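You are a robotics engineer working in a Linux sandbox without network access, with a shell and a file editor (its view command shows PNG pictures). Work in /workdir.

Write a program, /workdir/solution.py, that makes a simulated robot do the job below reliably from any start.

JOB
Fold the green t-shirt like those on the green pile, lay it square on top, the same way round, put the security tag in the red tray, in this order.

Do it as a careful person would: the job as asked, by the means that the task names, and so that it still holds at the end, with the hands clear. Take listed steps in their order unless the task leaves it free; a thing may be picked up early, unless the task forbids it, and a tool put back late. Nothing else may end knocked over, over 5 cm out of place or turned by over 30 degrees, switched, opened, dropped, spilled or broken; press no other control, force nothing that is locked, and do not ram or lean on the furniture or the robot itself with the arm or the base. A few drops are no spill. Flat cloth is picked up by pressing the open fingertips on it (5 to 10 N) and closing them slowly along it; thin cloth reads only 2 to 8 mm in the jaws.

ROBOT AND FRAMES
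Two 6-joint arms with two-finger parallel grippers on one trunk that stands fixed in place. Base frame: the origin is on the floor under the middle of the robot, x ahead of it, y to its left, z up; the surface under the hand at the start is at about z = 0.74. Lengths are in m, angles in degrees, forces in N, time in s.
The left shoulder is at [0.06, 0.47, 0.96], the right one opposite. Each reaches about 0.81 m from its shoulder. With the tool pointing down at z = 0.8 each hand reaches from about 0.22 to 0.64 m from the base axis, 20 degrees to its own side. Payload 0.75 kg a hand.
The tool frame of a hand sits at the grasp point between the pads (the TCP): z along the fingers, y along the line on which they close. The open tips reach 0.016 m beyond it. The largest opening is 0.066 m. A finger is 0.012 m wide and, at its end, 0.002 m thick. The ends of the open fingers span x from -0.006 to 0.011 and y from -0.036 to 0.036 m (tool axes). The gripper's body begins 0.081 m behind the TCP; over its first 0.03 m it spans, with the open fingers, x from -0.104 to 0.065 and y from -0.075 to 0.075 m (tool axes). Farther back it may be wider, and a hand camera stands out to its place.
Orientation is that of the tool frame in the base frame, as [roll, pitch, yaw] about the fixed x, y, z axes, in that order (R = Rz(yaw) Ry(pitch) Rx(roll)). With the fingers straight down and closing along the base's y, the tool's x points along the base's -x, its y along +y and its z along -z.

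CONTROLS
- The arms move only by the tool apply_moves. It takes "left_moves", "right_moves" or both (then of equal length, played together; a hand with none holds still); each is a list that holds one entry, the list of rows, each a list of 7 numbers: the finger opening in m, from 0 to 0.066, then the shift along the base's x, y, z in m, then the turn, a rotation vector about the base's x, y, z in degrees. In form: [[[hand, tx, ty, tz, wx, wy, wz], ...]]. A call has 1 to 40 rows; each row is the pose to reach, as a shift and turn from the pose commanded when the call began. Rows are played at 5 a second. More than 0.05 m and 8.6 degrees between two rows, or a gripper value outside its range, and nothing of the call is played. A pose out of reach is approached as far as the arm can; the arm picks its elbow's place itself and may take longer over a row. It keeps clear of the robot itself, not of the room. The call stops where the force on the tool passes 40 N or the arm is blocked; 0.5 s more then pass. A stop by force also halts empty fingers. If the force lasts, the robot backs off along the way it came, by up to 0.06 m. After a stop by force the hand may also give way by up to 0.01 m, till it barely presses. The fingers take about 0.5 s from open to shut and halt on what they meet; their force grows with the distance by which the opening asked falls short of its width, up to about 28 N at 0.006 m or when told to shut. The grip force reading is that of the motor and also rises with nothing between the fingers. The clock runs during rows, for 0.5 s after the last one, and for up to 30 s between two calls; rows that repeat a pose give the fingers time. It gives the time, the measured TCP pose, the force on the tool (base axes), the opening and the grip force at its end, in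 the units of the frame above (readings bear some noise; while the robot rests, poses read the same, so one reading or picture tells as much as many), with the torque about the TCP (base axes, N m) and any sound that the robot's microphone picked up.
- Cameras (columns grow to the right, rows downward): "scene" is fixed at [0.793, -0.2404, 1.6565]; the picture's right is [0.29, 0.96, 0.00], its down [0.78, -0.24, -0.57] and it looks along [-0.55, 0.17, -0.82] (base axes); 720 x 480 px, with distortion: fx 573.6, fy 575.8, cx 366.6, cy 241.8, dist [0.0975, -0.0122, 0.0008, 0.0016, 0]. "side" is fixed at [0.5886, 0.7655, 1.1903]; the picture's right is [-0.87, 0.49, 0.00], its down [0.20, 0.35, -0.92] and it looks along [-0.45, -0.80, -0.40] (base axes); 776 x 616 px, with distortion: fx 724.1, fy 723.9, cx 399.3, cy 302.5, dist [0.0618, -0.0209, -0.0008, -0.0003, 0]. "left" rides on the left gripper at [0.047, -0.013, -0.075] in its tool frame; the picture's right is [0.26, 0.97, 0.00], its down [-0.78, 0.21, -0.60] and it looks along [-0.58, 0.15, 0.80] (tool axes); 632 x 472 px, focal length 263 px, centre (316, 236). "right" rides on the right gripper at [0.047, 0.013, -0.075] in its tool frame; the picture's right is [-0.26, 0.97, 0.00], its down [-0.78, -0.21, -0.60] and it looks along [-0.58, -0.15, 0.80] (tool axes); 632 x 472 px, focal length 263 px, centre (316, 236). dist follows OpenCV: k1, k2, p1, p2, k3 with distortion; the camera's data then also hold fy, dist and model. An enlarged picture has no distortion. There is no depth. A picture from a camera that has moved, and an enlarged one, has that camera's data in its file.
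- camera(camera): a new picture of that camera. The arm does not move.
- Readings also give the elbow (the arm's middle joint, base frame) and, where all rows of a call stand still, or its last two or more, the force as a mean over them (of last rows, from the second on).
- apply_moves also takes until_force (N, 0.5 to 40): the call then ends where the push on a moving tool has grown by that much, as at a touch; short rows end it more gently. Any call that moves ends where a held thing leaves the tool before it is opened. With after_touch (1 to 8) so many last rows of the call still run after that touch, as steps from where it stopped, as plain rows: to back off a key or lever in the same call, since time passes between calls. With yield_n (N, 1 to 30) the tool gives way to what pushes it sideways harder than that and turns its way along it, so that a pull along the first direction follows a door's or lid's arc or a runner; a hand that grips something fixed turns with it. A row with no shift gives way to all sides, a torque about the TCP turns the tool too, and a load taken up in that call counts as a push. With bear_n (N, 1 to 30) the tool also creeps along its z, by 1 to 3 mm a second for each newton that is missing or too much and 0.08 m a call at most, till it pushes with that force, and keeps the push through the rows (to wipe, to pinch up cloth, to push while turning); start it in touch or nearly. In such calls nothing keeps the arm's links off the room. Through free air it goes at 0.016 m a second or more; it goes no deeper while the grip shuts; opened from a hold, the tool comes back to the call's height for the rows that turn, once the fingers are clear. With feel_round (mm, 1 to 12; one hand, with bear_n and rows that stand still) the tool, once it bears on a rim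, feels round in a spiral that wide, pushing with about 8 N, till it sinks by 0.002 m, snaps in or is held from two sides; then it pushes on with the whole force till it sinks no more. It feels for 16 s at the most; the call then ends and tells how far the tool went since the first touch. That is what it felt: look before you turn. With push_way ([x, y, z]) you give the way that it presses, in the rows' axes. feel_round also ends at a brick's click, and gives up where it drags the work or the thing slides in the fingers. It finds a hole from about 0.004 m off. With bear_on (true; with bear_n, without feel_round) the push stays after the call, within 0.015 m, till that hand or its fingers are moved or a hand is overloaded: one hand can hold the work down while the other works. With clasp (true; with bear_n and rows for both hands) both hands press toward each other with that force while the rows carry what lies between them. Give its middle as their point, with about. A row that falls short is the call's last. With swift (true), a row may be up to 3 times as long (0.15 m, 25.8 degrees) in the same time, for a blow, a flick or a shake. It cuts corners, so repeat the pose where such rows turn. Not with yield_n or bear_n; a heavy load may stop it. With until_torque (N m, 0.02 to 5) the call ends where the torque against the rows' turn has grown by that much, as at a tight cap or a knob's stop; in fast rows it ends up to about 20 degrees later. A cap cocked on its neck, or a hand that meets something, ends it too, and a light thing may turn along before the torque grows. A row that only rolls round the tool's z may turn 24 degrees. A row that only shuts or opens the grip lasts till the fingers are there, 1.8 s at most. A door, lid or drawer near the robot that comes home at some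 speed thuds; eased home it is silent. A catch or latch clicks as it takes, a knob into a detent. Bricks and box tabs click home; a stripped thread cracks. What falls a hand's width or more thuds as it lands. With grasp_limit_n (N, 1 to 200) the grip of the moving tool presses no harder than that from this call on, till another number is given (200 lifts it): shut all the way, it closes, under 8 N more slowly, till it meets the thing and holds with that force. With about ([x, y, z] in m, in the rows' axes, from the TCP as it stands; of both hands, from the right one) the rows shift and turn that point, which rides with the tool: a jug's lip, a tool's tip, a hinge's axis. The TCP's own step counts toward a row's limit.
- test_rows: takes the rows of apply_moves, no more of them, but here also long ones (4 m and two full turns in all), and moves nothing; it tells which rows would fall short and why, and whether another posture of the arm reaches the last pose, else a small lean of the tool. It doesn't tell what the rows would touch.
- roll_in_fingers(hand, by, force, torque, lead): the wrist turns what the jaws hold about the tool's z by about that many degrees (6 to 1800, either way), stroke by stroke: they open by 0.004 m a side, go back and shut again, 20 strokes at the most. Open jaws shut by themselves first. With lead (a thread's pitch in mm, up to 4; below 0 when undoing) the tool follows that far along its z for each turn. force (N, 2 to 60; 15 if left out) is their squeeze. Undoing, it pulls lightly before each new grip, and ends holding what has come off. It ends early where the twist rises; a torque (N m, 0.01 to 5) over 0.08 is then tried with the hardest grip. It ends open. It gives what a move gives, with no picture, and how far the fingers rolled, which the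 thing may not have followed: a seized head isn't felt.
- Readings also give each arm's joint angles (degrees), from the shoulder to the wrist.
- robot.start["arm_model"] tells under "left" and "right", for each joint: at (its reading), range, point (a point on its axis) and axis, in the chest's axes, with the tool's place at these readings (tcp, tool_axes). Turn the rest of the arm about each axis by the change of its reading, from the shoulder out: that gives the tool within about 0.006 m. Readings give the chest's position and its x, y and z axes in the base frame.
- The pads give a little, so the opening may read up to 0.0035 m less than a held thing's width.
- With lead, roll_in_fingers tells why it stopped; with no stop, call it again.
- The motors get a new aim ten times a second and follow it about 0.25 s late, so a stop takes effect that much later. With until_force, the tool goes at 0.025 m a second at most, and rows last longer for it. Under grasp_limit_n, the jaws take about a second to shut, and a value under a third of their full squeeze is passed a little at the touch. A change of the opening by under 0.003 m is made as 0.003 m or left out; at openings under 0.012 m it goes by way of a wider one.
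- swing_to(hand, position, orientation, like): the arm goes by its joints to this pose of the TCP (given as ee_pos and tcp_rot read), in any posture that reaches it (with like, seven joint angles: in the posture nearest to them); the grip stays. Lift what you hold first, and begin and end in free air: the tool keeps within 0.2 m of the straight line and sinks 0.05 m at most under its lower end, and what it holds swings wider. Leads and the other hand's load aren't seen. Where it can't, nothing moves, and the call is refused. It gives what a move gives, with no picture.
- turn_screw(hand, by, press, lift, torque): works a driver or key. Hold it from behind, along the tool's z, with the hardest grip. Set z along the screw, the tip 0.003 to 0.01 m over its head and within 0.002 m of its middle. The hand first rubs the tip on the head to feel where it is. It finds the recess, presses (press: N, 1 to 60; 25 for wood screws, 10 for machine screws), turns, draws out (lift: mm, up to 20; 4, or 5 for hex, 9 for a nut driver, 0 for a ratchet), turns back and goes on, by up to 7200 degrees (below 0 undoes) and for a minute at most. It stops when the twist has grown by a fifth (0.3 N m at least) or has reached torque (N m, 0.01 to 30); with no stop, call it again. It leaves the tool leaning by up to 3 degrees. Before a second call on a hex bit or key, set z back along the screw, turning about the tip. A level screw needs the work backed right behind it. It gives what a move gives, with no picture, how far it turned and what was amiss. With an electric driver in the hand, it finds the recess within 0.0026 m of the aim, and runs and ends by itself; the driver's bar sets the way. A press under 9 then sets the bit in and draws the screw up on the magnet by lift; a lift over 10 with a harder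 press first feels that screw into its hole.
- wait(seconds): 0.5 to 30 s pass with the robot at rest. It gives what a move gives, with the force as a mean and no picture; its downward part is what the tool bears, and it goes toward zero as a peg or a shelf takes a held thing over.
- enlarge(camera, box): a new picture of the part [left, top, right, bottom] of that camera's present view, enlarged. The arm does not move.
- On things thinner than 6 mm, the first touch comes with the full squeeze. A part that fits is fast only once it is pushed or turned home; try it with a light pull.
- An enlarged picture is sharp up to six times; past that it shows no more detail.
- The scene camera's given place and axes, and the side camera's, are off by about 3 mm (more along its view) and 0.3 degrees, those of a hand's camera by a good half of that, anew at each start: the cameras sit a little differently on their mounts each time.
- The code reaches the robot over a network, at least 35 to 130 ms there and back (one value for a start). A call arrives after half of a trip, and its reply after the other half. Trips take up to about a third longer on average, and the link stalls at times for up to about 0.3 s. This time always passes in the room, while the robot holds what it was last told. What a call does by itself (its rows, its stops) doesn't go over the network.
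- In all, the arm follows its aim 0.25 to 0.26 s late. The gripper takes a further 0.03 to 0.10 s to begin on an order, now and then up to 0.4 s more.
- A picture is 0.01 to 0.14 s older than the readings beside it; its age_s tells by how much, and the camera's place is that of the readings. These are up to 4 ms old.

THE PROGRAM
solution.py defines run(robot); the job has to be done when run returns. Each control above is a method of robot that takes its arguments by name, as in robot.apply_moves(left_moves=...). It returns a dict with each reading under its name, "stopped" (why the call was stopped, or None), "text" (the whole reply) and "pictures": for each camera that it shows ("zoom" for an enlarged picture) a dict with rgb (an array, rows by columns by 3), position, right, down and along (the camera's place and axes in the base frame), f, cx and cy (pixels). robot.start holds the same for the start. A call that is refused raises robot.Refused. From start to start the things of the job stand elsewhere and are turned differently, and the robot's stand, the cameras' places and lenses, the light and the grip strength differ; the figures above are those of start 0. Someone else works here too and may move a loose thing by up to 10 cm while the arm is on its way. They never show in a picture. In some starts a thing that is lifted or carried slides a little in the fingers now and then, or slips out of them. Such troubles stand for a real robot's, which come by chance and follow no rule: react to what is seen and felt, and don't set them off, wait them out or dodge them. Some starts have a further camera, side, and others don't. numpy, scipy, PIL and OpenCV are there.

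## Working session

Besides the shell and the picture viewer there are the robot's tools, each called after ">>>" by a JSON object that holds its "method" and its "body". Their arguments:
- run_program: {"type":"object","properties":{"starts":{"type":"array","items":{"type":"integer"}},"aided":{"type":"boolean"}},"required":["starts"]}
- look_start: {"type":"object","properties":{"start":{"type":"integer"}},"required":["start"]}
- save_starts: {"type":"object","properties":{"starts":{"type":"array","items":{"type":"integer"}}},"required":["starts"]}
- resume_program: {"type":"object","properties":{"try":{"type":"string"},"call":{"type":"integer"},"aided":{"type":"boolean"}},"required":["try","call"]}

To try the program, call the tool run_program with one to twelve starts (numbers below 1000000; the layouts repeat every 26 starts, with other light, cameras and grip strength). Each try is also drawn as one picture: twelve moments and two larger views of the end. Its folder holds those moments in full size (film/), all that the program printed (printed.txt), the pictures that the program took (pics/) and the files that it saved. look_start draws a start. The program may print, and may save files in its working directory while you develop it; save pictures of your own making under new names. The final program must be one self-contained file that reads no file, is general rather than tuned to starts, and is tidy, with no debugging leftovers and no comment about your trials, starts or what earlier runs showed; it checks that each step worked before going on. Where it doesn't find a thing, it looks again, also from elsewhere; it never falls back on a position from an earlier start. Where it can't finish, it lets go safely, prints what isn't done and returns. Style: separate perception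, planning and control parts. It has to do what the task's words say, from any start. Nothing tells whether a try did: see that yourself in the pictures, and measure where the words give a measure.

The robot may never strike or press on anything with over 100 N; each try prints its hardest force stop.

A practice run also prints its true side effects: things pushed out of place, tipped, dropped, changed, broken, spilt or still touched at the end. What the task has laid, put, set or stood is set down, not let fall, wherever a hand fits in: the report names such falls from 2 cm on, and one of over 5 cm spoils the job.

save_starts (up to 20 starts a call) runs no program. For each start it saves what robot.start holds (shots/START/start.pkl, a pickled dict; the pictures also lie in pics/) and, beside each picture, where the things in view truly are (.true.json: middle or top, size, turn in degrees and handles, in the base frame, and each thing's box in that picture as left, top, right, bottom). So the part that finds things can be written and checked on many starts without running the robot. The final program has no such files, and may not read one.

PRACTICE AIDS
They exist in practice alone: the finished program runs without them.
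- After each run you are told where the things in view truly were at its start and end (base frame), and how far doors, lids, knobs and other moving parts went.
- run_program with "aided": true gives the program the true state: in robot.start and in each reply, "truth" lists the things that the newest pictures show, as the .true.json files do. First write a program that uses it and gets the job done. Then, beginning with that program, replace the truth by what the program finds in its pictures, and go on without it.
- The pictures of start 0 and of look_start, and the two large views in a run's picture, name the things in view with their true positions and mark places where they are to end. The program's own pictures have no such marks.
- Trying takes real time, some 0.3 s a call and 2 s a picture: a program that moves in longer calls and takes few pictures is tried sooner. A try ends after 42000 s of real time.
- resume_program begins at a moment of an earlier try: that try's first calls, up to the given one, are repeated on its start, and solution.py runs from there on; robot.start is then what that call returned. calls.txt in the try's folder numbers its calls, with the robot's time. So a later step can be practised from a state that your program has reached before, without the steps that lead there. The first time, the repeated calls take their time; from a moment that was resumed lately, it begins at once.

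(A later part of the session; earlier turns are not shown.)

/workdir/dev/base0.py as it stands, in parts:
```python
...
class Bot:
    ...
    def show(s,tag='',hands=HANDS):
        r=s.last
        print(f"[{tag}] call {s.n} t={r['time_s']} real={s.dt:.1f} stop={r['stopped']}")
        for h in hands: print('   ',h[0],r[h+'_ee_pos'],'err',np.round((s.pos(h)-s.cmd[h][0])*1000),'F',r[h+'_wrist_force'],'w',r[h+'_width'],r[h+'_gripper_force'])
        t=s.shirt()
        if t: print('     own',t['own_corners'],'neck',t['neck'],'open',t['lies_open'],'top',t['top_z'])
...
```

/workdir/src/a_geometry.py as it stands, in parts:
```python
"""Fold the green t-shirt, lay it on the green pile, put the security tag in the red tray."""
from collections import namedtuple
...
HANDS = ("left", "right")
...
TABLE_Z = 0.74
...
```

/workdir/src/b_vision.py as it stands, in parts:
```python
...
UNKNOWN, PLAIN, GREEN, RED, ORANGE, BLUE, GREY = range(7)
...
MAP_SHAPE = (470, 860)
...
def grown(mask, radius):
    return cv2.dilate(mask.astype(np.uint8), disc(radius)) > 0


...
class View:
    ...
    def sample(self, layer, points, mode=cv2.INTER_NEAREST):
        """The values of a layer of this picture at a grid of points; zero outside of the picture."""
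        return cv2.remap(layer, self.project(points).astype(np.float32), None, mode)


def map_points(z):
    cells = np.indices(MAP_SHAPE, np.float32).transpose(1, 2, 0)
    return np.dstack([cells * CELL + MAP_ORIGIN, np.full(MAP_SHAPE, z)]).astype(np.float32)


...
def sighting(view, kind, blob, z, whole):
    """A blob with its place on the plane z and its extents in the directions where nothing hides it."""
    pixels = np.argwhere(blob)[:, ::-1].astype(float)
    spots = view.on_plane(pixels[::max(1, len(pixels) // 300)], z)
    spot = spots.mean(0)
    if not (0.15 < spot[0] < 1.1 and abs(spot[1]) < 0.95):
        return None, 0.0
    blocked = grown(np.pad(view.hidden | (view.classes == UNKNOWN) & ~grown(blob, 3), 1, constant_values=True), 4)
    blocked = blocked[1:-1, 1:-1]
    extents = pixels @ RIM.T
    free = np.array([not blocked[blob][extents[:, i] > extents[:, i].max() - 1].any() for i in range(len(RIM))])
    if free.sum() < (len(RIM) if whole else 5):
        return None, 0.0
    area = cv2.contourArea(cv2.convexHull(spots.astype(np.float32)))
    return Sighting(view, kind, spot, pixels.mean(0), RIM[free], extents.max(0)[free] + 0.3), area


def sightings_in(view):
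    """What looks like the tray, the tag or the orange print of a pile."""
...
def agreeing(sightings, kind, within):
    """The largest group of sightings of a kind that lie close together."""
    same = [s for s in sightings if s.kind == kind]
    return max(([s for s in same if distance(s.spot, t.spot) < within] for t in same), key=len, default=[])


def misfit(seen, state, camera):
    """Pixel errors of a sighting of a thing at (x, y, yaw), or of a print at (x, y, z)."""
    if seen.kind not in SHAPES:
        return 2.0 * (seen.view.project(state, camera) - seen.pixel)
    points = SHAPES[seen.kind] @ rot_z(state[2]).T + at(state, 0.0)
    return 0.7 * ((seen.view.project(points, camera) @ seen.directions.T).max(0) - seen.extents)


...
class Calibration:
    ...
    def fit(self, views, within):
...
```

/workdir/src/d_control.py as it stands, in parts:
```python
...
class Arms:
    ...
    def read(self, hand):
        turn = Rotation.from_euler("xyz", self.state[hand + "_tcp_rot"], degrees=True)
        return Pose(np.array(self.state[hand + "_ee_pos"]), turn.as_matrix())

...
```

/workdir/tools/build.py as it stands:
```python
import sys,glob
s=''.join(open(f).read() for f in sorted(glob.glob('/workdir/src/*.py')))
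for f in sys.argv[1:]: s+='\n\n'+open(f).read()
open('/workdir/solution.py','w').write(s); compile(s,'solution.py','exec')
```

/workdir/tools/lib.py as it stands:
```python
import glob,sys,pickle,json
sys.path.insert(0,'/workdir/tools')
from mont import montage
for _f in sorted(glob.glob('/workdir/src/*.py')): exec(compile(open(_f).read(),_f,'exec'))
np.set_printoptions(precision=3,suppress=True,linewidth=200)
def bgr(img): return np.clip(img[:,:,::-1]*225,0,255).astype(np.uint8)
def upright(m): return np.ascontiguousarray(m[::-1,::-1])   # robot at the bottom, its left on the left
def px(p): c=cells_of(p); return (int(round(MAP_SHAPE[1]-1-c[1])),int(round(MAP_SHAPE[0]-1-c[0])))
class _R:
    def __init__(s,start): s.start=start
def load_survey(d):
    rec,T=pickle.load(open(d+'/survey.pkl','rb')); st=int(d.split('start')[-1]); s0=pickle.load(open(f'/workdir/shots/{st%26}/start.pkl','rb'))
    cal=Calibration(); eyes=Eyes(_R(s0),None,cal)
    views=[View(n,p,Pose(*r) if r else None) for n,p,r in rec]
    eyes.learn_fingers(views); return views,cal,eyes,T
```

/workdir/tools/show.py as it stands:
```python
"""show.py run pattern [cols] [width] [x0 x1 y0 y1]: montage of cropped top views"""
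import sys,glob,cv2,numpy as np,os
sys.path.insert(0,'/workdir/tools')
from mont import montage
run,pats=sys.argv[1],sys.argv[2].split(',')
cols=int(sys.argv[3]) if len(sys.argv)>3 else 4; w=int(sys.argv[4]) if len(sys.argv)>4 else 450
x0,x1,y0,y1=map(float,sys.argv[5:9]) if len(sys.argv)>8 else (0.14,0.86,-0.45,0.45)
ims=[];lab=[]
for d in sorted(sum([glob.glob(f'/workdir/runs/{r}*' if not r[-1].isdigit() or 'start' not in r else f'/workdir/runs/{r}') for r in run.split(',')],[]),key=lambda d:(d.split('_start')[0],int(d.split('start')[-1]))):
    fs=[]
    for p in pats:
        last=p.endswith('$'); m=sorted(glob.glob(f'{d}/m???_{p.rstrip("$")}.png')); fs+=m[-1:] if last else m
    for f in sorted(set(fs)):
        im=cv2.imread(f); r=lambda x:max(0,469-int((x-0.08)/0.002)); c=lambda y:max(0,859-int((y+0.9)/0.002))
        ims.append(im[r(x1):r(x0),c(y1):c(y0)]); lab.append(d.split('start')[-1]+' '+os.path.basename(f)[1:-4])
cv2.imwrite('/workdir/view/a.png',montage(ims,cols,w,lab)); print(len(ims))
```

View /workdir/view/a.png

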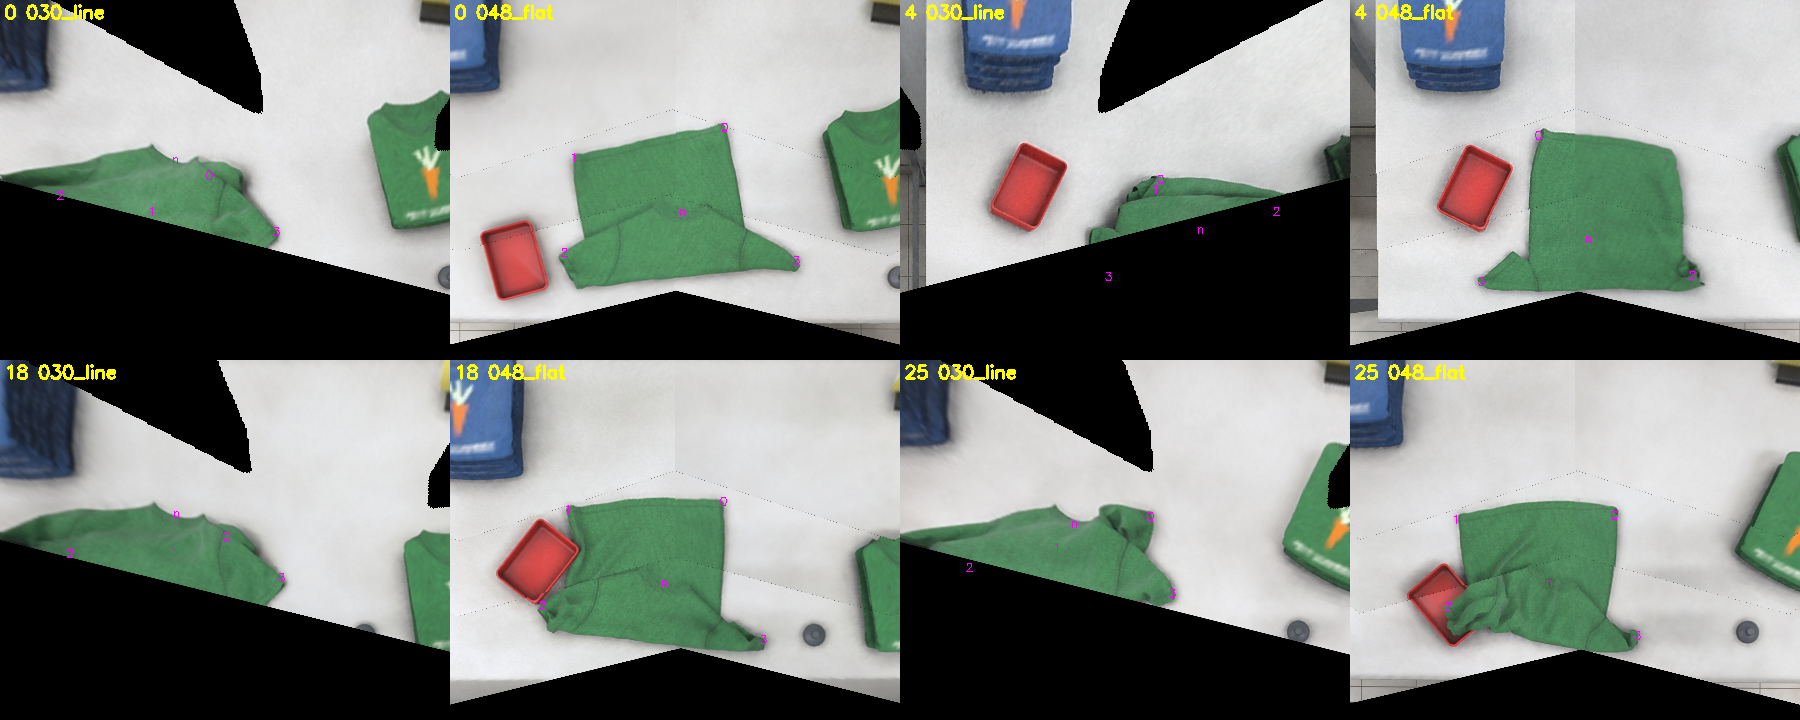

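```bash
cd /workdir
python3 - <<'E'
s=open('src/b_vision.py').read()
s=s.replace("""    if not (0.15 < spot[0] < 1.1 and abs(spot[1]) < 0.95):""","""    if not (0.15 < spot[0] < 1.1 and abs(spot[1]) < 0.95) or kind == "tag" and (spot[0] > 0.75 or spot[1] > 0.6):""")
open('src/b_vision.py','w').write(s)
E
cat >> src/b_vision.py <<'E'


# ======================================================================
# Perception: the table and the pile
# ======================================================================

def table_edges(views):
    """The near, left and right edge of the table: straight steps in brightness on which the views agree."""
    points = map_points(TABLE_Z)
    steps, counts = np.zeros((2,) + MAP_SHAPE), np.zeros((2,) + MAP_SHAPE)
    for view in views:
        level = np.log(cv2.GaussianBlur(view.sample(view.image.mean(2), points, cv2.INTER_LINEAR), (0, 0), 1.0) + 0.05)
        usable = ~grown(view.sample(np.uint8(~view.hidden & np.isin(view.classes, (UNKNOWN, PLAIN, GREY))), points) == 0, 5)
        for axis in (0, 1):
            steps[axis] += usable * np.clip(np.roll(level, -3, axis) - np.roll(level, 3, axis), -0.12, 0.12)
            counts[axis] += usable
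    x, y = points[:, 0, 0], points[0, :, 1]
    along_y, along_x = np.abs(y + 0.05) < 0.42, np.abs(x - 0.5) < 0.2
    near = steps[0][:, along_y].sum(1) / (counts[0][:, along_y].sum(1) + 400)
    side = steps[1][along_x].sum(0) / (counts[1][along_x].sum(0) + 100)
    near, side = (ndimage.gaussian_filter1d(profile, 1.5) for profile in (near, side))

    def first_step(places, strength):
        strong = np.flatnonzero(strength > max(0.03, 0.45 * strength.max()))
        return places[strong[0]] if len(strong) else places[-1]

    return (float(first_step(x[x < 0.42][::-1], near[x < 0.42][::-1])),
            float(first_step(y[y > 0.3], -side[y > 0.3])),
            float(first_step(y[y < -0.4][::-1], side[y < -0.4][::-1])))
E
cat > /tmp/t.py <<'E'
exec(open('/workdir/tools/lib.py').read())
import time
for d in sorted(glob.glob('runs/006_*')):
    views,cal,eyes,T=load_survey(d); t=time.time()
    cal.fit(views,0.09)
    th=cal.things; tr=T['red tray']; tg=T['security tag']
    S=[s for v in views for s in sightings_in(v)]
    print(d[9:],f'{cal.error:.2f} {time.time()-t:.1f}s','tray',(th['tray'][:2]-tr['centre'][:2])*1000,'tag',(th['tag'][:2]-tg['centre'][:2])*1000,np.array(table_edges([v for v in views if v.name in HANDS])))
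    for k in th:
        for s in agreeing(S,k,0.09):
            e=np.abs(misfit(s,th[k],s.view.pose)).max()
            if e>4: print('    ',k,s.view.name,views.index(s.view),round(e),len(s.extents),s.spot)
E
python3 /tmp/t.py
```

```text
start0 0.33 3.5s tray [-1.167  0.792] tag [-3.584 -0.05 ] [ 0.23   0.59  -0.694]
start12 0.27 3.0s tray [-2.759 -1.349] tag [-2.373 -1.612] [ 0.32   0.692 -0.59 ]
start15 0.33 3.1s tray [-0.28   0.213] tag [-4.521 -1.274] [ 0.32   0.442 -0.458]
start16 0.74 3.6s tray [0.932 2.604] tag [-1.744 -0.476] [ 0.232  0.692 -0.596]
     tray side 7 16 12 [0.363 0.364]
start17 0.39 2.2s tray [2.057 1.017] tag [ 2.227 -0.937] [ 0.274  0.394 -0.522]
start18 0.37 2.9s tray [-4.177  2.843] tag [-3.358  0.36 ] [ 0.232  0.546 -0.742]
start20 7.84 2.8s tray [-0.778  0.396] tag [2.544 1.974] [ 0.276  0.746 -0.538]
     tray left 14 446 5 [0.408 0.366]
start23 0.28 2.7s tray [-1.647 -0.633] tag [ 0.079 -1.492] [ 0.232  0.392 -0.402]
start3 0.29 2.8s tray [ 2.145 -1.445] tag [ 2.019 -1.866] [ 0.236  0.44  -0.472]
start4 0.41 3.5s tray [1.494 0.602] tag [-1.082 -3.673] [ 0.232  0.392 -0.402]
start6 0.43 3.5s tray [ 6.271 -4.801] tag [0.775 0.53 ] [ 0.238  0.686 -0.592]
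start8 0.45 3.3s tray [2.759 2.299] tag [ 1.781 -0.668] [ 0.274  0.744 -0.544]
     tray right 3 7 7 [0.461 0.404]
     tray scene 6 6 12 [0.507 0.412]
```

```bash
cd /workdir && ls -la . src dev tools && cat src/a_geometry.py
```

```text
.:
total 80
drwxr-xr-x 10 agent agent  4096 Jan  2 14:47 .
drwxr-xr-x 22 root  root   4096 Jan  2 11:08 ..
drwxr-xr-x  2 agent agent  4096 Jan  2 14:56 dev
drwxr-xr-x  2 agent agent  4096 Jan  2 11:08 pics
drwxr-xr-x 26 agent agent  4096 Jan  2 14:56 runs
drwxr-xr-x 28 agent agent  4096 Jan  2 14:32 shots
-rw-r--r--  1 agent agent 33283 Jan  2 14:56 solution.py
drwxr-xr-x  2 agent agent  4096 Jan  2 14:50 src
drwxr-xr-x  3 agent agent  4096 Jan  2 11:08 start0
drwxr-xr-x  2 agent agent  4096 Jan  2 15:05 tools
drwxr-xr-x  2 agent agent  4096 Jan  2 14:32 view

dev:
total 40
drwxr-xr-x  2 agent agent 4096 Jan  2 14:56 .
drwxr-xr-x 10 agent agent 4096 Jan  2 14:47 ..
-rw-r--r--  1 agent agent 5082 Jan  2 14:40 base0.py
-rw-r--r--  1 agent agent 1571 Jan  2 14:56 common.py
-rw-r--r--  1 agent agent 2248 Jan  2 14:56 dbg.py
-rw-r--r--  1 agent agent  815 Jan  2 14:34 e1.py
-rw-r--r--  1 agent agent 1918 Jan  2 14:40 e2.py
-rw-r--r--  1 agent agent  660 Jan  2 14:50 e3.py
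-rw-r--r--  1 agent agent 1327 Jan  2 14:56 e4.py

src:
total 44
drwxr-xr-x  2 agent agent  4096 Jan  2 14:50 .
drwxr-xr-x 10 agent agent  4096 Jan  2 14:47 ..
-rw-r--r--  1 agent agent  5616 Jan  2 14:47 a_geometry.py
-rw-r--r--  1 agent agent 15784 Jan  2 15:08 b_vision.py
-rw-r--r--  1 agent agent  2636 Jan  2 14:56 c_plan.py
-rw-r--r--  1 agent agent  5752 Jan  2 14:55 d_control.py

tools:
total 36
drwxr-xr-x  2 agent agent 4096 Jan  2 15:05 .
drwxr-xr-x 10 agent agent 4096 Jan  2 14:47 ..
-rw-r--r--  1 agent agent  213 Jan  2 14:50 build.py
-rw-r--r--  1 agent agent  961 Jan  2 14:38 camerr.py
-rw-r--r--  1 agent agent 4850 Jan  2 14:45 fitcal.py
-rw-r--r--  1 agent agent  898 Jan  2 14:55 lib.py
-rw-r--r--  1 agent agent  787 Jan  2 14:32 mont.py
-rw-r--r--  1 agent agent 1102 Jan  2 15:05 show.py
"""Fold the green t-shirt, lay it on the green pile, put the security tag in the red tray."""
from collections import namedtuple

import cv2
import numpy as np
from scipy import ndimage
from scipy.optimize import least_squares, minimize
from scipy.spatial.transform import Rotation

# ======================================================================
# Geometry and kinematics
# ======================================================================

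HANDS = ("left", "right")
SIDE = {"left": 1.0, "right": -1.0}
OTHER = {"left": "right", "right": "left"}
SHOULDER = {hand: np.array([0.06, 0.47 * SIDE[hand], 0.96]) for hand in HANDS}
UPPER_ARM, FOREARM, WRIST = 0.30594, 0.3, 0.2
UPPER_ARM_BEND = 11.31
JOINT_LOW = np.array([-170.0, -100.0, 14.0, -170.0, -100.0, -170.0])
JOINT_HIGH = np.array([170.0, 68.0, 170.0, 170.0, 122.0, 170.0])
FINGERS_DOWN = np.diag([-1.0, 1.0, -1.0])
TIP = 0.016                 # the fingertips reach this far beyond the TCP
OPEN = 0.066
TABLE_Z = 0.74
UP = np.array([0.0, 0.0, 1.0])

Pose = namedtuple("Pose", "p R")


class Trouble(Exception):
    """A step did not work."""


def rot_z(degrees):
    c, s = np.cos(np.radians(degrees)), np.sin(np.radians(degrees))
    return np.array([[c, -s, 0.0], [s, c, 0.0], [0.0, 0.0, 1.0]])


def rot_y(degrees):
    c, s = np.cos(np.radians(degrees)), np.sin(np.radians(degrees))
    return np.array([[c, 0.0, s], [0.0, 1.0, 0.0], [-s, 0.0, c]])


def turn_matrix(vector):
    """The rotation of a rotation vector in degrees."""
    return cv2.Rodrigues(np.radians(np.asarray(vector, float)))[0]


def turn_vector(matrix):
    return Rotation.from_matrix(matrix).as_rotvec(degrees=True)


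def wrap(degrees):
    return (degrees + 180.0) % 360.0 - 180.0


def bearing(vector):
    return np.degrees(np.arctan2(vector[1], vector[0]))


def direction(degrees):
    return np.array([np.cos(np.radians(degrees)), np.sin(np.radians(degrees))])


def unit(vector):
    return vector / (np.linalg.norm(vector) + 1e-12)


def across(vector):
    """The plane vector a quarter turn to the left."""
    return np.array([-vector[1], vector[0]])


def distance(a, b):
    return float(np.linalg.norm(np.asarray(a) - np.asarray(b)))


def at(xy, z):
    return np.array([xy[0], xy[1], z], float)


def placed(points, frame):
    """Plane points given in a frame (x, y, yaw), in the base frame."""
    return np.asarray(points, float) @ rot_z(frame[2])[:2, :2].T + np.asarray(frame[:2])


def seen_from(points, frame):
    """Plane points given in the base frame, in a frame (x, y, yaw)."""
    return (np.asarray(points, float) - np.asarray(frame[:2])) @ rot_z(frame[2])[:2, :2]


def tool(yaw, lean=0.0, lean_to=None):
    """Fingers down, closing across the heading yaw, then leaning to point toward lean_to."""
    axis = at(-across(direction(yaw if lean_to is None else lean_to)), 0.0)
    return turn_matrix(axis * lean) @ rot_z(yaw) @ FINGERS_DOWN


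def heading(hand, point):
    return bearing(np.asarray(point)[:2] - SHOULDER[hand][:2])


def arm_points(hand, q):
    """Elbow and wrist centre at the joint angles q."""
    waist = rot_z(q[0])
    elbow = SHOULDER[hand] + UPPER_ARM * waist @ rot_y(q[1] + UPPER_ARM_BEND)[:, 2]
    return elbow, elbow + FOREARM * waist @ rot_y(q[1] + q[2])[:, 2]


def forward(hand, q):
    R = rot_z(q[0]) @ rot_y(q[1] + q[2]) @ rot_z(q[3]) @ rot_y(q[4]) @ rot_z(q[5])
    return Pose(arm_points(hand, q)[1] + WRIST * R[:, 2], R)


def inverse(hand, pose):
    """Joint angles with the elbow up and the forearm unflipped; too far a pose stretches the arm."""
    v = pose.p - WRIST * pose.R[:, 2] - SHOULDER[hand]
    out, span = np.hypot(v[0], v[1]), np.linalg.norm(v)
    cosine = (UPPER_ARM ** 2 + span ** 2 - FOREARM ** 2) / (2 * UPPER_ARM * span)
    upper = np.arctan2(out, v[2]) - np.arccos(np.clip(cosine, -1.0, 1.0))
    fore = np.degrees(np.arctan2(out - UPPER_ARM * np.sin(upper), v[2] - UPPER_ARM * np.cos(upper)))
    shoulder = np.degrees(upper) - UPPER_ARM_BEND
    W = (rot_z(bearing(v)) @ rot_y(fore)).T @ pose.R
    roll, spin = bearing(W[:2, 2]), bearing((-W[2, 0], W[2, 1]))
    pitch = np.degrees(np.arccos(np.clip(W[2, 2], -1.0, 1.0)))
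    if abs(roll) > 110.0:
        roll, pitch, spin = wrap(roll + 180.0), -pitch, wrap(spin + 180.0)
    return np.array([bearing(v), shoulder, fore - shoulder, roll, pitch, spin])


def leeway(hand, pose):
    """Degrees by which the arm stays inside its limits and off its stretched postures."""
    q = inverse(hand, pose)
    return min((q - JOINT_LOW).min(), (JOINT_HIGH - q).min(), q[4] - 8.0, 80.0 - abs(q[3]))


class ArmErrors:
    """The offsets between an arm's read and true joint angles, and of its camera on its mount."""

    def __init__(self, hand, values=None):
        self.hand = hand
        self.values = np.zeros(12) if values is None else np.asarray(values, float)

    def shifted(self, pose, sign, q=None):
        q = inverse(self.hand, pose) if q is None else q
        before, after = forward(self.hand, q), forward(self.hand, q + sign * self.values[:6])
        return Pose(pose.p + after.p - before.p, after.R @ before.R.T @ pose.R)

    def true(self, read, q=None):
        return self.shifted(read, 1.0, q)

    def read(self, true):
        return self.shifted(true, -1.0)

    def camera(self, read, camera, q=None):
        """The true pose of the camera whose pose was given beside the tool pose read."""
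        true = self.true(read, q)
        offset = read.R.T @ (camera.p - read.p) + self.values[9:]
        return Pose(true.p + true.R @ offset, true.R @ turn_matrix(self.values[6:9]) @ read.R.T @ camera.R)
```

```bash
cd /workdir && cat src/b_vision.py
```

```text
# ======================================================================
# Perception: pictures and maps of the table
# ======================================================================

UNKNOWN, PLAIN, GREEN, RED, ORANGE, BLUE, GREY = range(7)
CELL = 0.002
MAP_ORIGIN = np.array([0.08, -0.9])
MAP_SHAPE = (470, 860)


def disc(radius):
    return cv2.getStructuringElement(cv2.MORPH_ELLIPSE, (2 * int(radius) + 1,) * 2)


def grown(mask, radius):
    return cv2.dilate(mask.astype(np.uint8), disc(radius)) > 0


def opened(mask, radius):
    return cv2.morphologyEx(mask.astype(np.uint8), cv2.MORPH_OPEN, disc(radius)) > 0


def closed(mask, radius):
    return cv2.morphologyEx(mask.astype(np.uint8), cv2.MORPH_CLOSE, disc(radius)) > 0


def blobs(mask, least):
    """The connected parts of a mask with at least so many pixels, the largest first."""
    count, labels, stats, _ = cv2.connectedComponentsWithStats(mask.astype(np.uint8))
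    order = sorted(range(1, count), key=lambda i: -stats[i, cv2.CC_STAT_AREA])
    return [labels == i for i in order if stats[i, cv2.CC_STAT_AREA] >= least]


def colour_classes(image):
    """Classes of the pixels of an image that is scaled so that the table reads 1."""
    r, g, b = image.transpose(2, 0, 1)
    top = image.max(2)
    classes = np.full(top.shape, UNKNOWN, np.uint8)
    classes[top > 0.2] = GREY
    classes[top > 0.62] = PLAIN
    classes[(g > 1.24 * np.maximum(r, b)) & (g - np.maximum(r, b) > 0.03)] = GREEN
    classes[(b > 1.45 * r) & (b > 1.15 * g) & (b - r > 0.1)] = BLUE
    warm = (r > 1.45 * b) & (r > 1.25 * g) & (r - b > 0.15)
    classes[warm & (r > 1.5 * g)] = RED
    classes[warm & (g > 1.45 * b) & (r > 0.55)] = ORANGE
    return classes


class View:
    """A picture with the pose of its camera and the colour class of each pixel."""

    def __init__(self, name, picture, read=None):
        self.name, self.read = name, read
        self.given = Pose(np.array(picture["position"], float),
                          np.column_stack([picture[key] for key in ("right", "down", "along")]))
        self.pose = self.given
        self.focal = np.array([picture["f"], picture.get("fy", picture["f"])])
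        self.centre = np.array([picture["cx"], picture["cy"]])
        self.dist = np.array(picture.get("dist", np.zeros(5)), float)
        self.image = picture["rgb"].astype(np.float32) / self.white(picture["rgb"])
        self.classes = colour_classes(cv2.GaussianBlur(self.image, (0, 0), 0.7))
        self.hidden = np.zeros(self.classes.shape, bool)

    def white(self, rgb):
        """The colour that the pale table has in this picture."""
        pixels = np.indices(rgb.shape[:2])[::-1, ::6, ::6].reshape(2, -1).T
        colours = rgb[pixels[:, 1], pixels[:, 0]].astype(np.float32) + 1.0
        spots = self.on_plane(pixels.astype(float), TABLE_Z)
        pale = (colours.min(1) > 0.62 * colours.max(1)) & (colours.max(1) > 0.45 * np.percentile(colours, 99.5))
        on_table = pale & (np.abs(spots - [0.6, -0.05]) < [0.3, 0.55]).all(1)
        colours = colours[on_table if on_table.sum() > 100 else pale] if pale.sum() > 20 else np.full((1, 3), 200.0)
        level = colours.sum(1)
        return np.median(colours[level >= np.percentile(level, 40)], axis=0).astype(np.float32)

    def hide(self, mask):
        self.hidden |= mask
        self.classes[mask] = UNKNOWN

    def project(self, points, pose=None):
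        """Pixel coordinates of points; those behind or far beside the camera come out negative."""
        pose = pose or self.pose
        local = (np.asarray(points) - pose.p) @ pose.R
        xy = local[..., :2] / np.maximum(local[..., 2:], 1e-3)
        r2 = (xy ** 2).sum(-1, keepdims=True)
        if self.dist.any():
            k1, k2, p1, p2 = self.dist[:4]
            xy = xy * (1 + k1 * r2 + k2 * r2 ** 2 + 2 * (xy @ [p2, p1])[..., None]) + r2 * [p2, p1]
        return np.where(r2 < 4.0, xy * self.focal + self.centre - 0.5, -99.0)

    def rays(self, pixels):
        matrix = np.array([[self.focal[0], 0, self.centre[0]], [0, self.focal[1], self.centre[1]], [0, 0, 1]])
        xy = cv2.undistortPoints(np.reshape(pixels, (-1, 1, 2)) + 0.5, matrix, self.dist)[:, 0]
        return np.column_stack([xy, np.ones(len(xy))]) @ self.pose.R.T

    def on_plane(self, pixels, z):
        rays = self.rays(pixels)
        return (self.pose.p + rays * (z - self.pose.p[2]) / np.minimum(rays[:, 2:], -1e-3))[:, :2]

    def sample(self, layer, points, mode=cv2.INTER_NEAREST):
        """The values of a layer of this picture at a grid of points; zero outside of the picture."""
        return cv2.remap(layer, self.project(points).astype(np.float32), None, mode)


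def map_points(z):
    cells = np.indices(MAP_SHAPE, np.float32).transpose(1, 2, 0)
    return np.dstack([cells * CELL + MAP_ORIGIN, np.full(MAP_SHAPE, z)]).astype(np.float32)


def points_of(mask):
    return np.argwhere(mask) * CELL + MAP_ORIGIN


def cells_of(points):
    return (np.asarray(points) - MAP_ORIGIN) / CELL


def value_at(layer, points):
    cells = np.moveaxis(cells_of(points), -1, 0)
    values = ndimage.map_coordinates(layer.astype(np.float32, copy=False), cells.reshape(2, -1),
                                     order=1, mode="nearest")
    return values.reshape(cells.shape[1:])


def region(polygon):
    mask = np.zeros(MAP_SHAPE, np.uint8)
    cv2.fillPoly(mask, [np.round(cells_of(polygon)[:, ::-1] * 16).astype(np.int32)], 1, shift=4)
    return mask > 0


def rectangle(length, width, frame=(0.0, 0.0, 0.0)):
    return placed(np.array([[1, 1], [-1, 1], [-1, -1], [1, -1]]) * [length / 2, width / 2], frame)


def signed_distance(mask):
    """Distance to the outline of a mask in metres, negative inside."""
    inside, outside = (cv2.distanceTransform(m.astype(np.uint8), cv2.DIST_L2, 5) for m in (mask, ~mask))
    return np.where(mask, 0.5 - inside, outside - 0.5).astype(np.float32) * np.float32(CELL)


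def outline_of(mask):
    contours, _ = cv2.findContours(mask.astype(np.uint8), cv2.RETR_EXTERNAL, cv2.CHAIN_APPROX_NONE)
    return max(contours, key=len)[:, 0, ::-1] * CELL + MAP_ORIGIN


def solid_map(views, colour, z):
    """Where the plane at height z is of a colour for every view that sees it, and where it is seen."""
    points = map_points(z)
    votes, against = np.zeros(MAP_SHAPE, int), np.zeros(MAP_SHAPE, int)
    for view in views:
        classes = view.sample(view.classes, points)
        votes += classes == colour
        against += classes == PLAIN
    return (votes > 0) & (against * 4 < votes + 1), votes + against > 0


def top_picture(views, z):
    """The plane at height z seen from above, each cell from the view that shows it best."""
    points = map_points(z)
    picture, best = np.zeros(MAP_SHAPE + (3,), np.float32), np.zeros(MAP_SHAPE, np.float32)
    for view in views:
        clear = view.sample((~view.hidden).astype(np.uint8), points)
        sight = np.linalg.norm(points - view.pose.p, axis=2)
        merit = clear * view.focal[0] ** 0.5 * (view.pose.p[2] - z) ** 2 / sight ** 3
        better = merit > best
        picture[better], best[better] = view.sample(view.image, points, cv2.INTER_LINEAR)[better], merit[better]
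    return picture


# ======================================================================
# Perception: the tray, the tag, and the arms' errors measured on them
# ======================================================================

TRAY_SIZE = (0.14, 0.10, 0.03)
TAG_RADIUS, TAG_HEIGHT = 0.023, 0.023
PILE_SIZE = (0.229, 0.189)
RIM = np.array([direction(angle) for angle in range(0, 360, 30)])

Sighting = namedtuple("Sighting", "view kind spot pixel directions extents")


def rounded_rectangle(length, width, radius, z):
    ring = np.array([direction(angle + 0.01) for angle in range(0, 360, 15)])
    points = ring * radius + np.sign(ring) * [length / 2 - radius, width / 2 - radius]
    return np.column_stack([points, np.full(len(points), z)])


SHAPES = {
    "tray": np.vstack([rounded_rectangle(*TRAY_SIZE[:2], 0.012, TABLE_Z + TRAY_SIZE[2]),
                       rounded_rectangle(TRAY_SIZE[0] - 0.006, TRAY_SIZE[1] - 0.006, 0.012, TABLE_Z)]),
    "tag": np.vstack([rounded_rectangle(2 * r, 2 * r, r, TABLE_Z + z) for r, z in
                      ((0.02, 0.0), (TAG_RADIUS, 0.005), (0.006, TAG_HEIGHT))]),
}


def sighting(view, kind, blob, z, whole):
    """A blob with its place on the plane z and its extents in the directions where nothing hides it."""
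    pixels = np.argwhere(blob)[:, ::-1].astype(float)
    spots = view.on_plane(pixels[::max(1, len(pixels) // 300)], z)
    spot = spots.mean(0)
    if not (0.15 < spot[0] < 1.1 and abs(spot[1]) < 0.95) or kind == "tag" and (spot[0] > 0.75 or spot[1] > 0.6):
        return None, 0.0
    blocked = grown(np.pad(view.hidden | (view.classes == UNKNOWN) & ~grown(blob, 3), 1, constant_values=True), 4)
    blocked = blocked[1:-1, 1:-1]
    extents = pixels @ RIM.T
    free = np.array([not blocked[blob][extents[:, i] > extents[:, i].max() - 1].any() for i in range(len(RIM))])
    if free.sum() < (len(RIM) if whole else 5):
        return None, 0.0
    area = cv2.contourArea(cv2.convexHull(spots.astype(np.float32)))
    return Sighting(view, kind, spot, pixels.mean(0), RIM[free], extents.max(0)[free] + 0.3), area


def sightings_in(view):
    """What looks like the tray, the tag or the orange print of a pile."""
    found = []
    for blob in blobs(closed(view.classes == RED, 2), 150)[:4]:
        seen, area = sighting(view, "tray", blob, TABLE_Z + 0.02, False)
        if 0.006 < area < 0.03:
            found.append(seen)
    dull = (view.classes == GREY) | (view.classes == UNKNOWN) & ~view.hidden
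    for blob in blobs(opened(dull, 2), 40)[:25]:
        if blob.sum() < 9000 and (view.classes[grown(blob, 7) & ~grown(blob, 4)] == PLAIN).mean() > 0.9:
            core = blob & (view.image.mean(2) < (np.median(view.image[blob].mean(1)) + 0.8) / 2)
            seen, area = sighting(view, "tag", core, TABLE_Z + 0.008, True)
            if 0.0009 < area < 0.004:
                found.append(seen)
    for blob in blobs(view.classes == ORANGE, 12)[:6]:
        around = view.classes[grown(blob, 8) & ~grown(blob, 4)]
        for kind, colour in (("green print", GREEN), ("blue print", BLUE)):
            if (around == colour).mean() > 0.55:
                seen, area = sighting(view, kind, blob, TABLE_Z + 0.07, True)
                if 0.0003 < area < 0.004:
                    found.append(seen)
    return found


def agreeing(sightings, kind, within):
    """The largest group of sightings of a kind that lie close together."""
    same = [s for s in sightings if s.kind == kind]
    return max(([s for s in same if distance(s.spot, t.spot) < within] for t in same), key=len, default=[])


def misfit(seen, state, camera):
    """Pixel errors of a sighting of a thing at (x, y, yaw), or of a print at (x, y, z)."""
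    if seen.kind not in SHAPES:
        return 2.0 * (seen.view.project(state, camera) - seen.pixel)
    points = SHAPES[seen.kind] @ rot_z(state[2]).T + at(state, 0.0)
    return 0.7 * ((seen.view.project(points, camera) @ seen.directions.T).max(0) - seen.extents)


def locate(group):
    """The state of the one thing that a group of sightings shows."""
    spot = np.median([s.spot for s in group], axis=0)
    if group[0].kind not in SHAPES:
        return np.r_[spot, TABLE_Z + 0.07]
    yaws = (0.0, 60.0, 120.0) if group[0].kind == "tray" else (0.0,)
    fits = [least_squares(lambda x: np.concatenate([misfit(s, x, s.view.pose) for s in group] + [[1e-3 * (x[2] - yaw)]]),
                          np.r_[spot, yaw], loss="soft_l1", x_scale=[0.01, 0.01, 5.0]) for yaw in yaws]
    return min(fits, key=lambda fit: fit.cost).x


class Calibration:
    """The errors of both arms and of the fixed cameras, fitted to sightings of things at rest."""

    ARM_SPREAD = np.r_[1.0, 1.0, 1.5, 4.0, 3.0, 3.0, [0.2] * 3, [0.002] * 3]
    MOUNT_SPREAD = np.r_[[0.3] * 3, [0.003] * 3]

    def __init__(self):
        self.arms = {hand: ArmErrors(hand) for hand in HANDS}
        self.mounts = {}
        self.things = {}
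        self.error = np.inf

    def camera(self, view, q=None):
        if view.name in HANDS:
            return self.arms[view.name].camera(view.read, view.given, q)
        mount = self.mounts.get(view.name, np.zeros(6))
        return Pose(view.given.p + mount[3:], turn_matrix(mount[:3]) @ view.given.R)

    def fit(self, views, within):
        sightings = [s for view in views for s in sightings_in(view)]
        groups = {kind: agreeing(sightings, kind, within) for kind in ("tray", "tag", "green print", "blue print")}
        groups = {kind: group for kind, group in groups.items() if len(group) >= 2}
        if not groups:
            return
        fixed = sorted({view.name for view in views} - set(HANDS))
        joints = {view: inverse(view.name, view.read) for view in views if view.name in HANDS}
        guess = np.concatenate([locate(group) for group in groups.values()])
        spread = np.concatenate([self.ARM_SPREAD] * 2 + [self.MOUNT_SPREAD] * len(fixed)
                                + [[0.2, 0.2, 90.0 if kind in SHAPES else 0.03] for kind in groups])
        first = len(spread) - len(guess)

        def residuals(x):
            values = x * spread
            self.arms = {hand: ArmErrors(hand, values[12 * i:12 * i + 12]) for i, hand in enumerate(HANDS)}
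            self.mounts = dict(zip(fixed, values[24:first].reshape(-1, 6)))
            self.things = dict(zip(groups, (guess + values[first:]).reshape(-1, 3)))
            cameras = {view: self.camera(view, joints.get(view)) for view in views}
            errors = [misfit(s, self.things[s.kind], cameras[s.view]) for group in groups.values() for s in group]
            return np.concatenate(errors + [x])

        x = np.zeros(len(spread))
        for loss, scale in (("soft_l1", 15.0), ("soft_l1", 3.0), ("cauchy", 2.0)):
            x = least_squares(residuals, x, loss=loss, f_scale=scale, ftol=1e-3, max_nfev=10).x
        self.error = float(np.mean(np.abs(residuals(x)[:-len(spread)])))
        for view in views:
            view.pose = self.camera(view)


# ======================================================================
# Perception: the table and the pile
# ======================================================================

def table_edges(views):
    """The near, left and right edge of the table: straight steps in brightness on which the views agree."""
    points = map_points(TABLE_Z)
    steps, counts = np.zeros((2,) + MAP_SHAPE), np.zeros((2,) + MAP_SHAPE)
    for view in views:
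        level = np.log(cv2.GaussianBlur(view.sample(view.image.mean(2), points, cv2.INTER_LINEAR), (0, 0), 1.0) + 0.05)
        usable = ~grown(view.sample(np.uint8(~view.hidden & np.isin(view.classes, (UNKNOWN, PLAIN, GREY))), points) == 0, 5)
        for axis in (0, 1):
            steps[axis] += usable * np.clip(np.roll(level, -3, axis) - np.roll(level, 3, axis), -0.12, 0.12)
            counts[axis] += usable
    x, y = points[:, 0, 0], points[0, :, 1]
    along_y, along_x = np.abs(y + 0.05) < 0.42, np.abs(x - 0.5) < 0.2
    near = steps[0][:, along_y].sum(1) / (counts[0][:, along_y].sum(1) + 400)
    side = steps[1][along_x].sum(0) / (counts[1][along_x].sum(0) + 100)
    near, side = (ndimage.gaussian_filter1d(profile, 1.5) for profile in (near, side))

    def first_step(places, strength):
        strong = np.flatnonzero(strength > max(0.03, 0.45 * strength.max()))
        return places[strong[0]] if len(strong) else places[-1]

    return (float(first_step(x[x < 0.42][::-1], near[x < 0.42][::-1])),
            float(first_step(y[y > 0.3], -side[y > 0.3])),
            float(first_step(y[y < -0.4][::-1], side[y < -0.4][::-1])))
```

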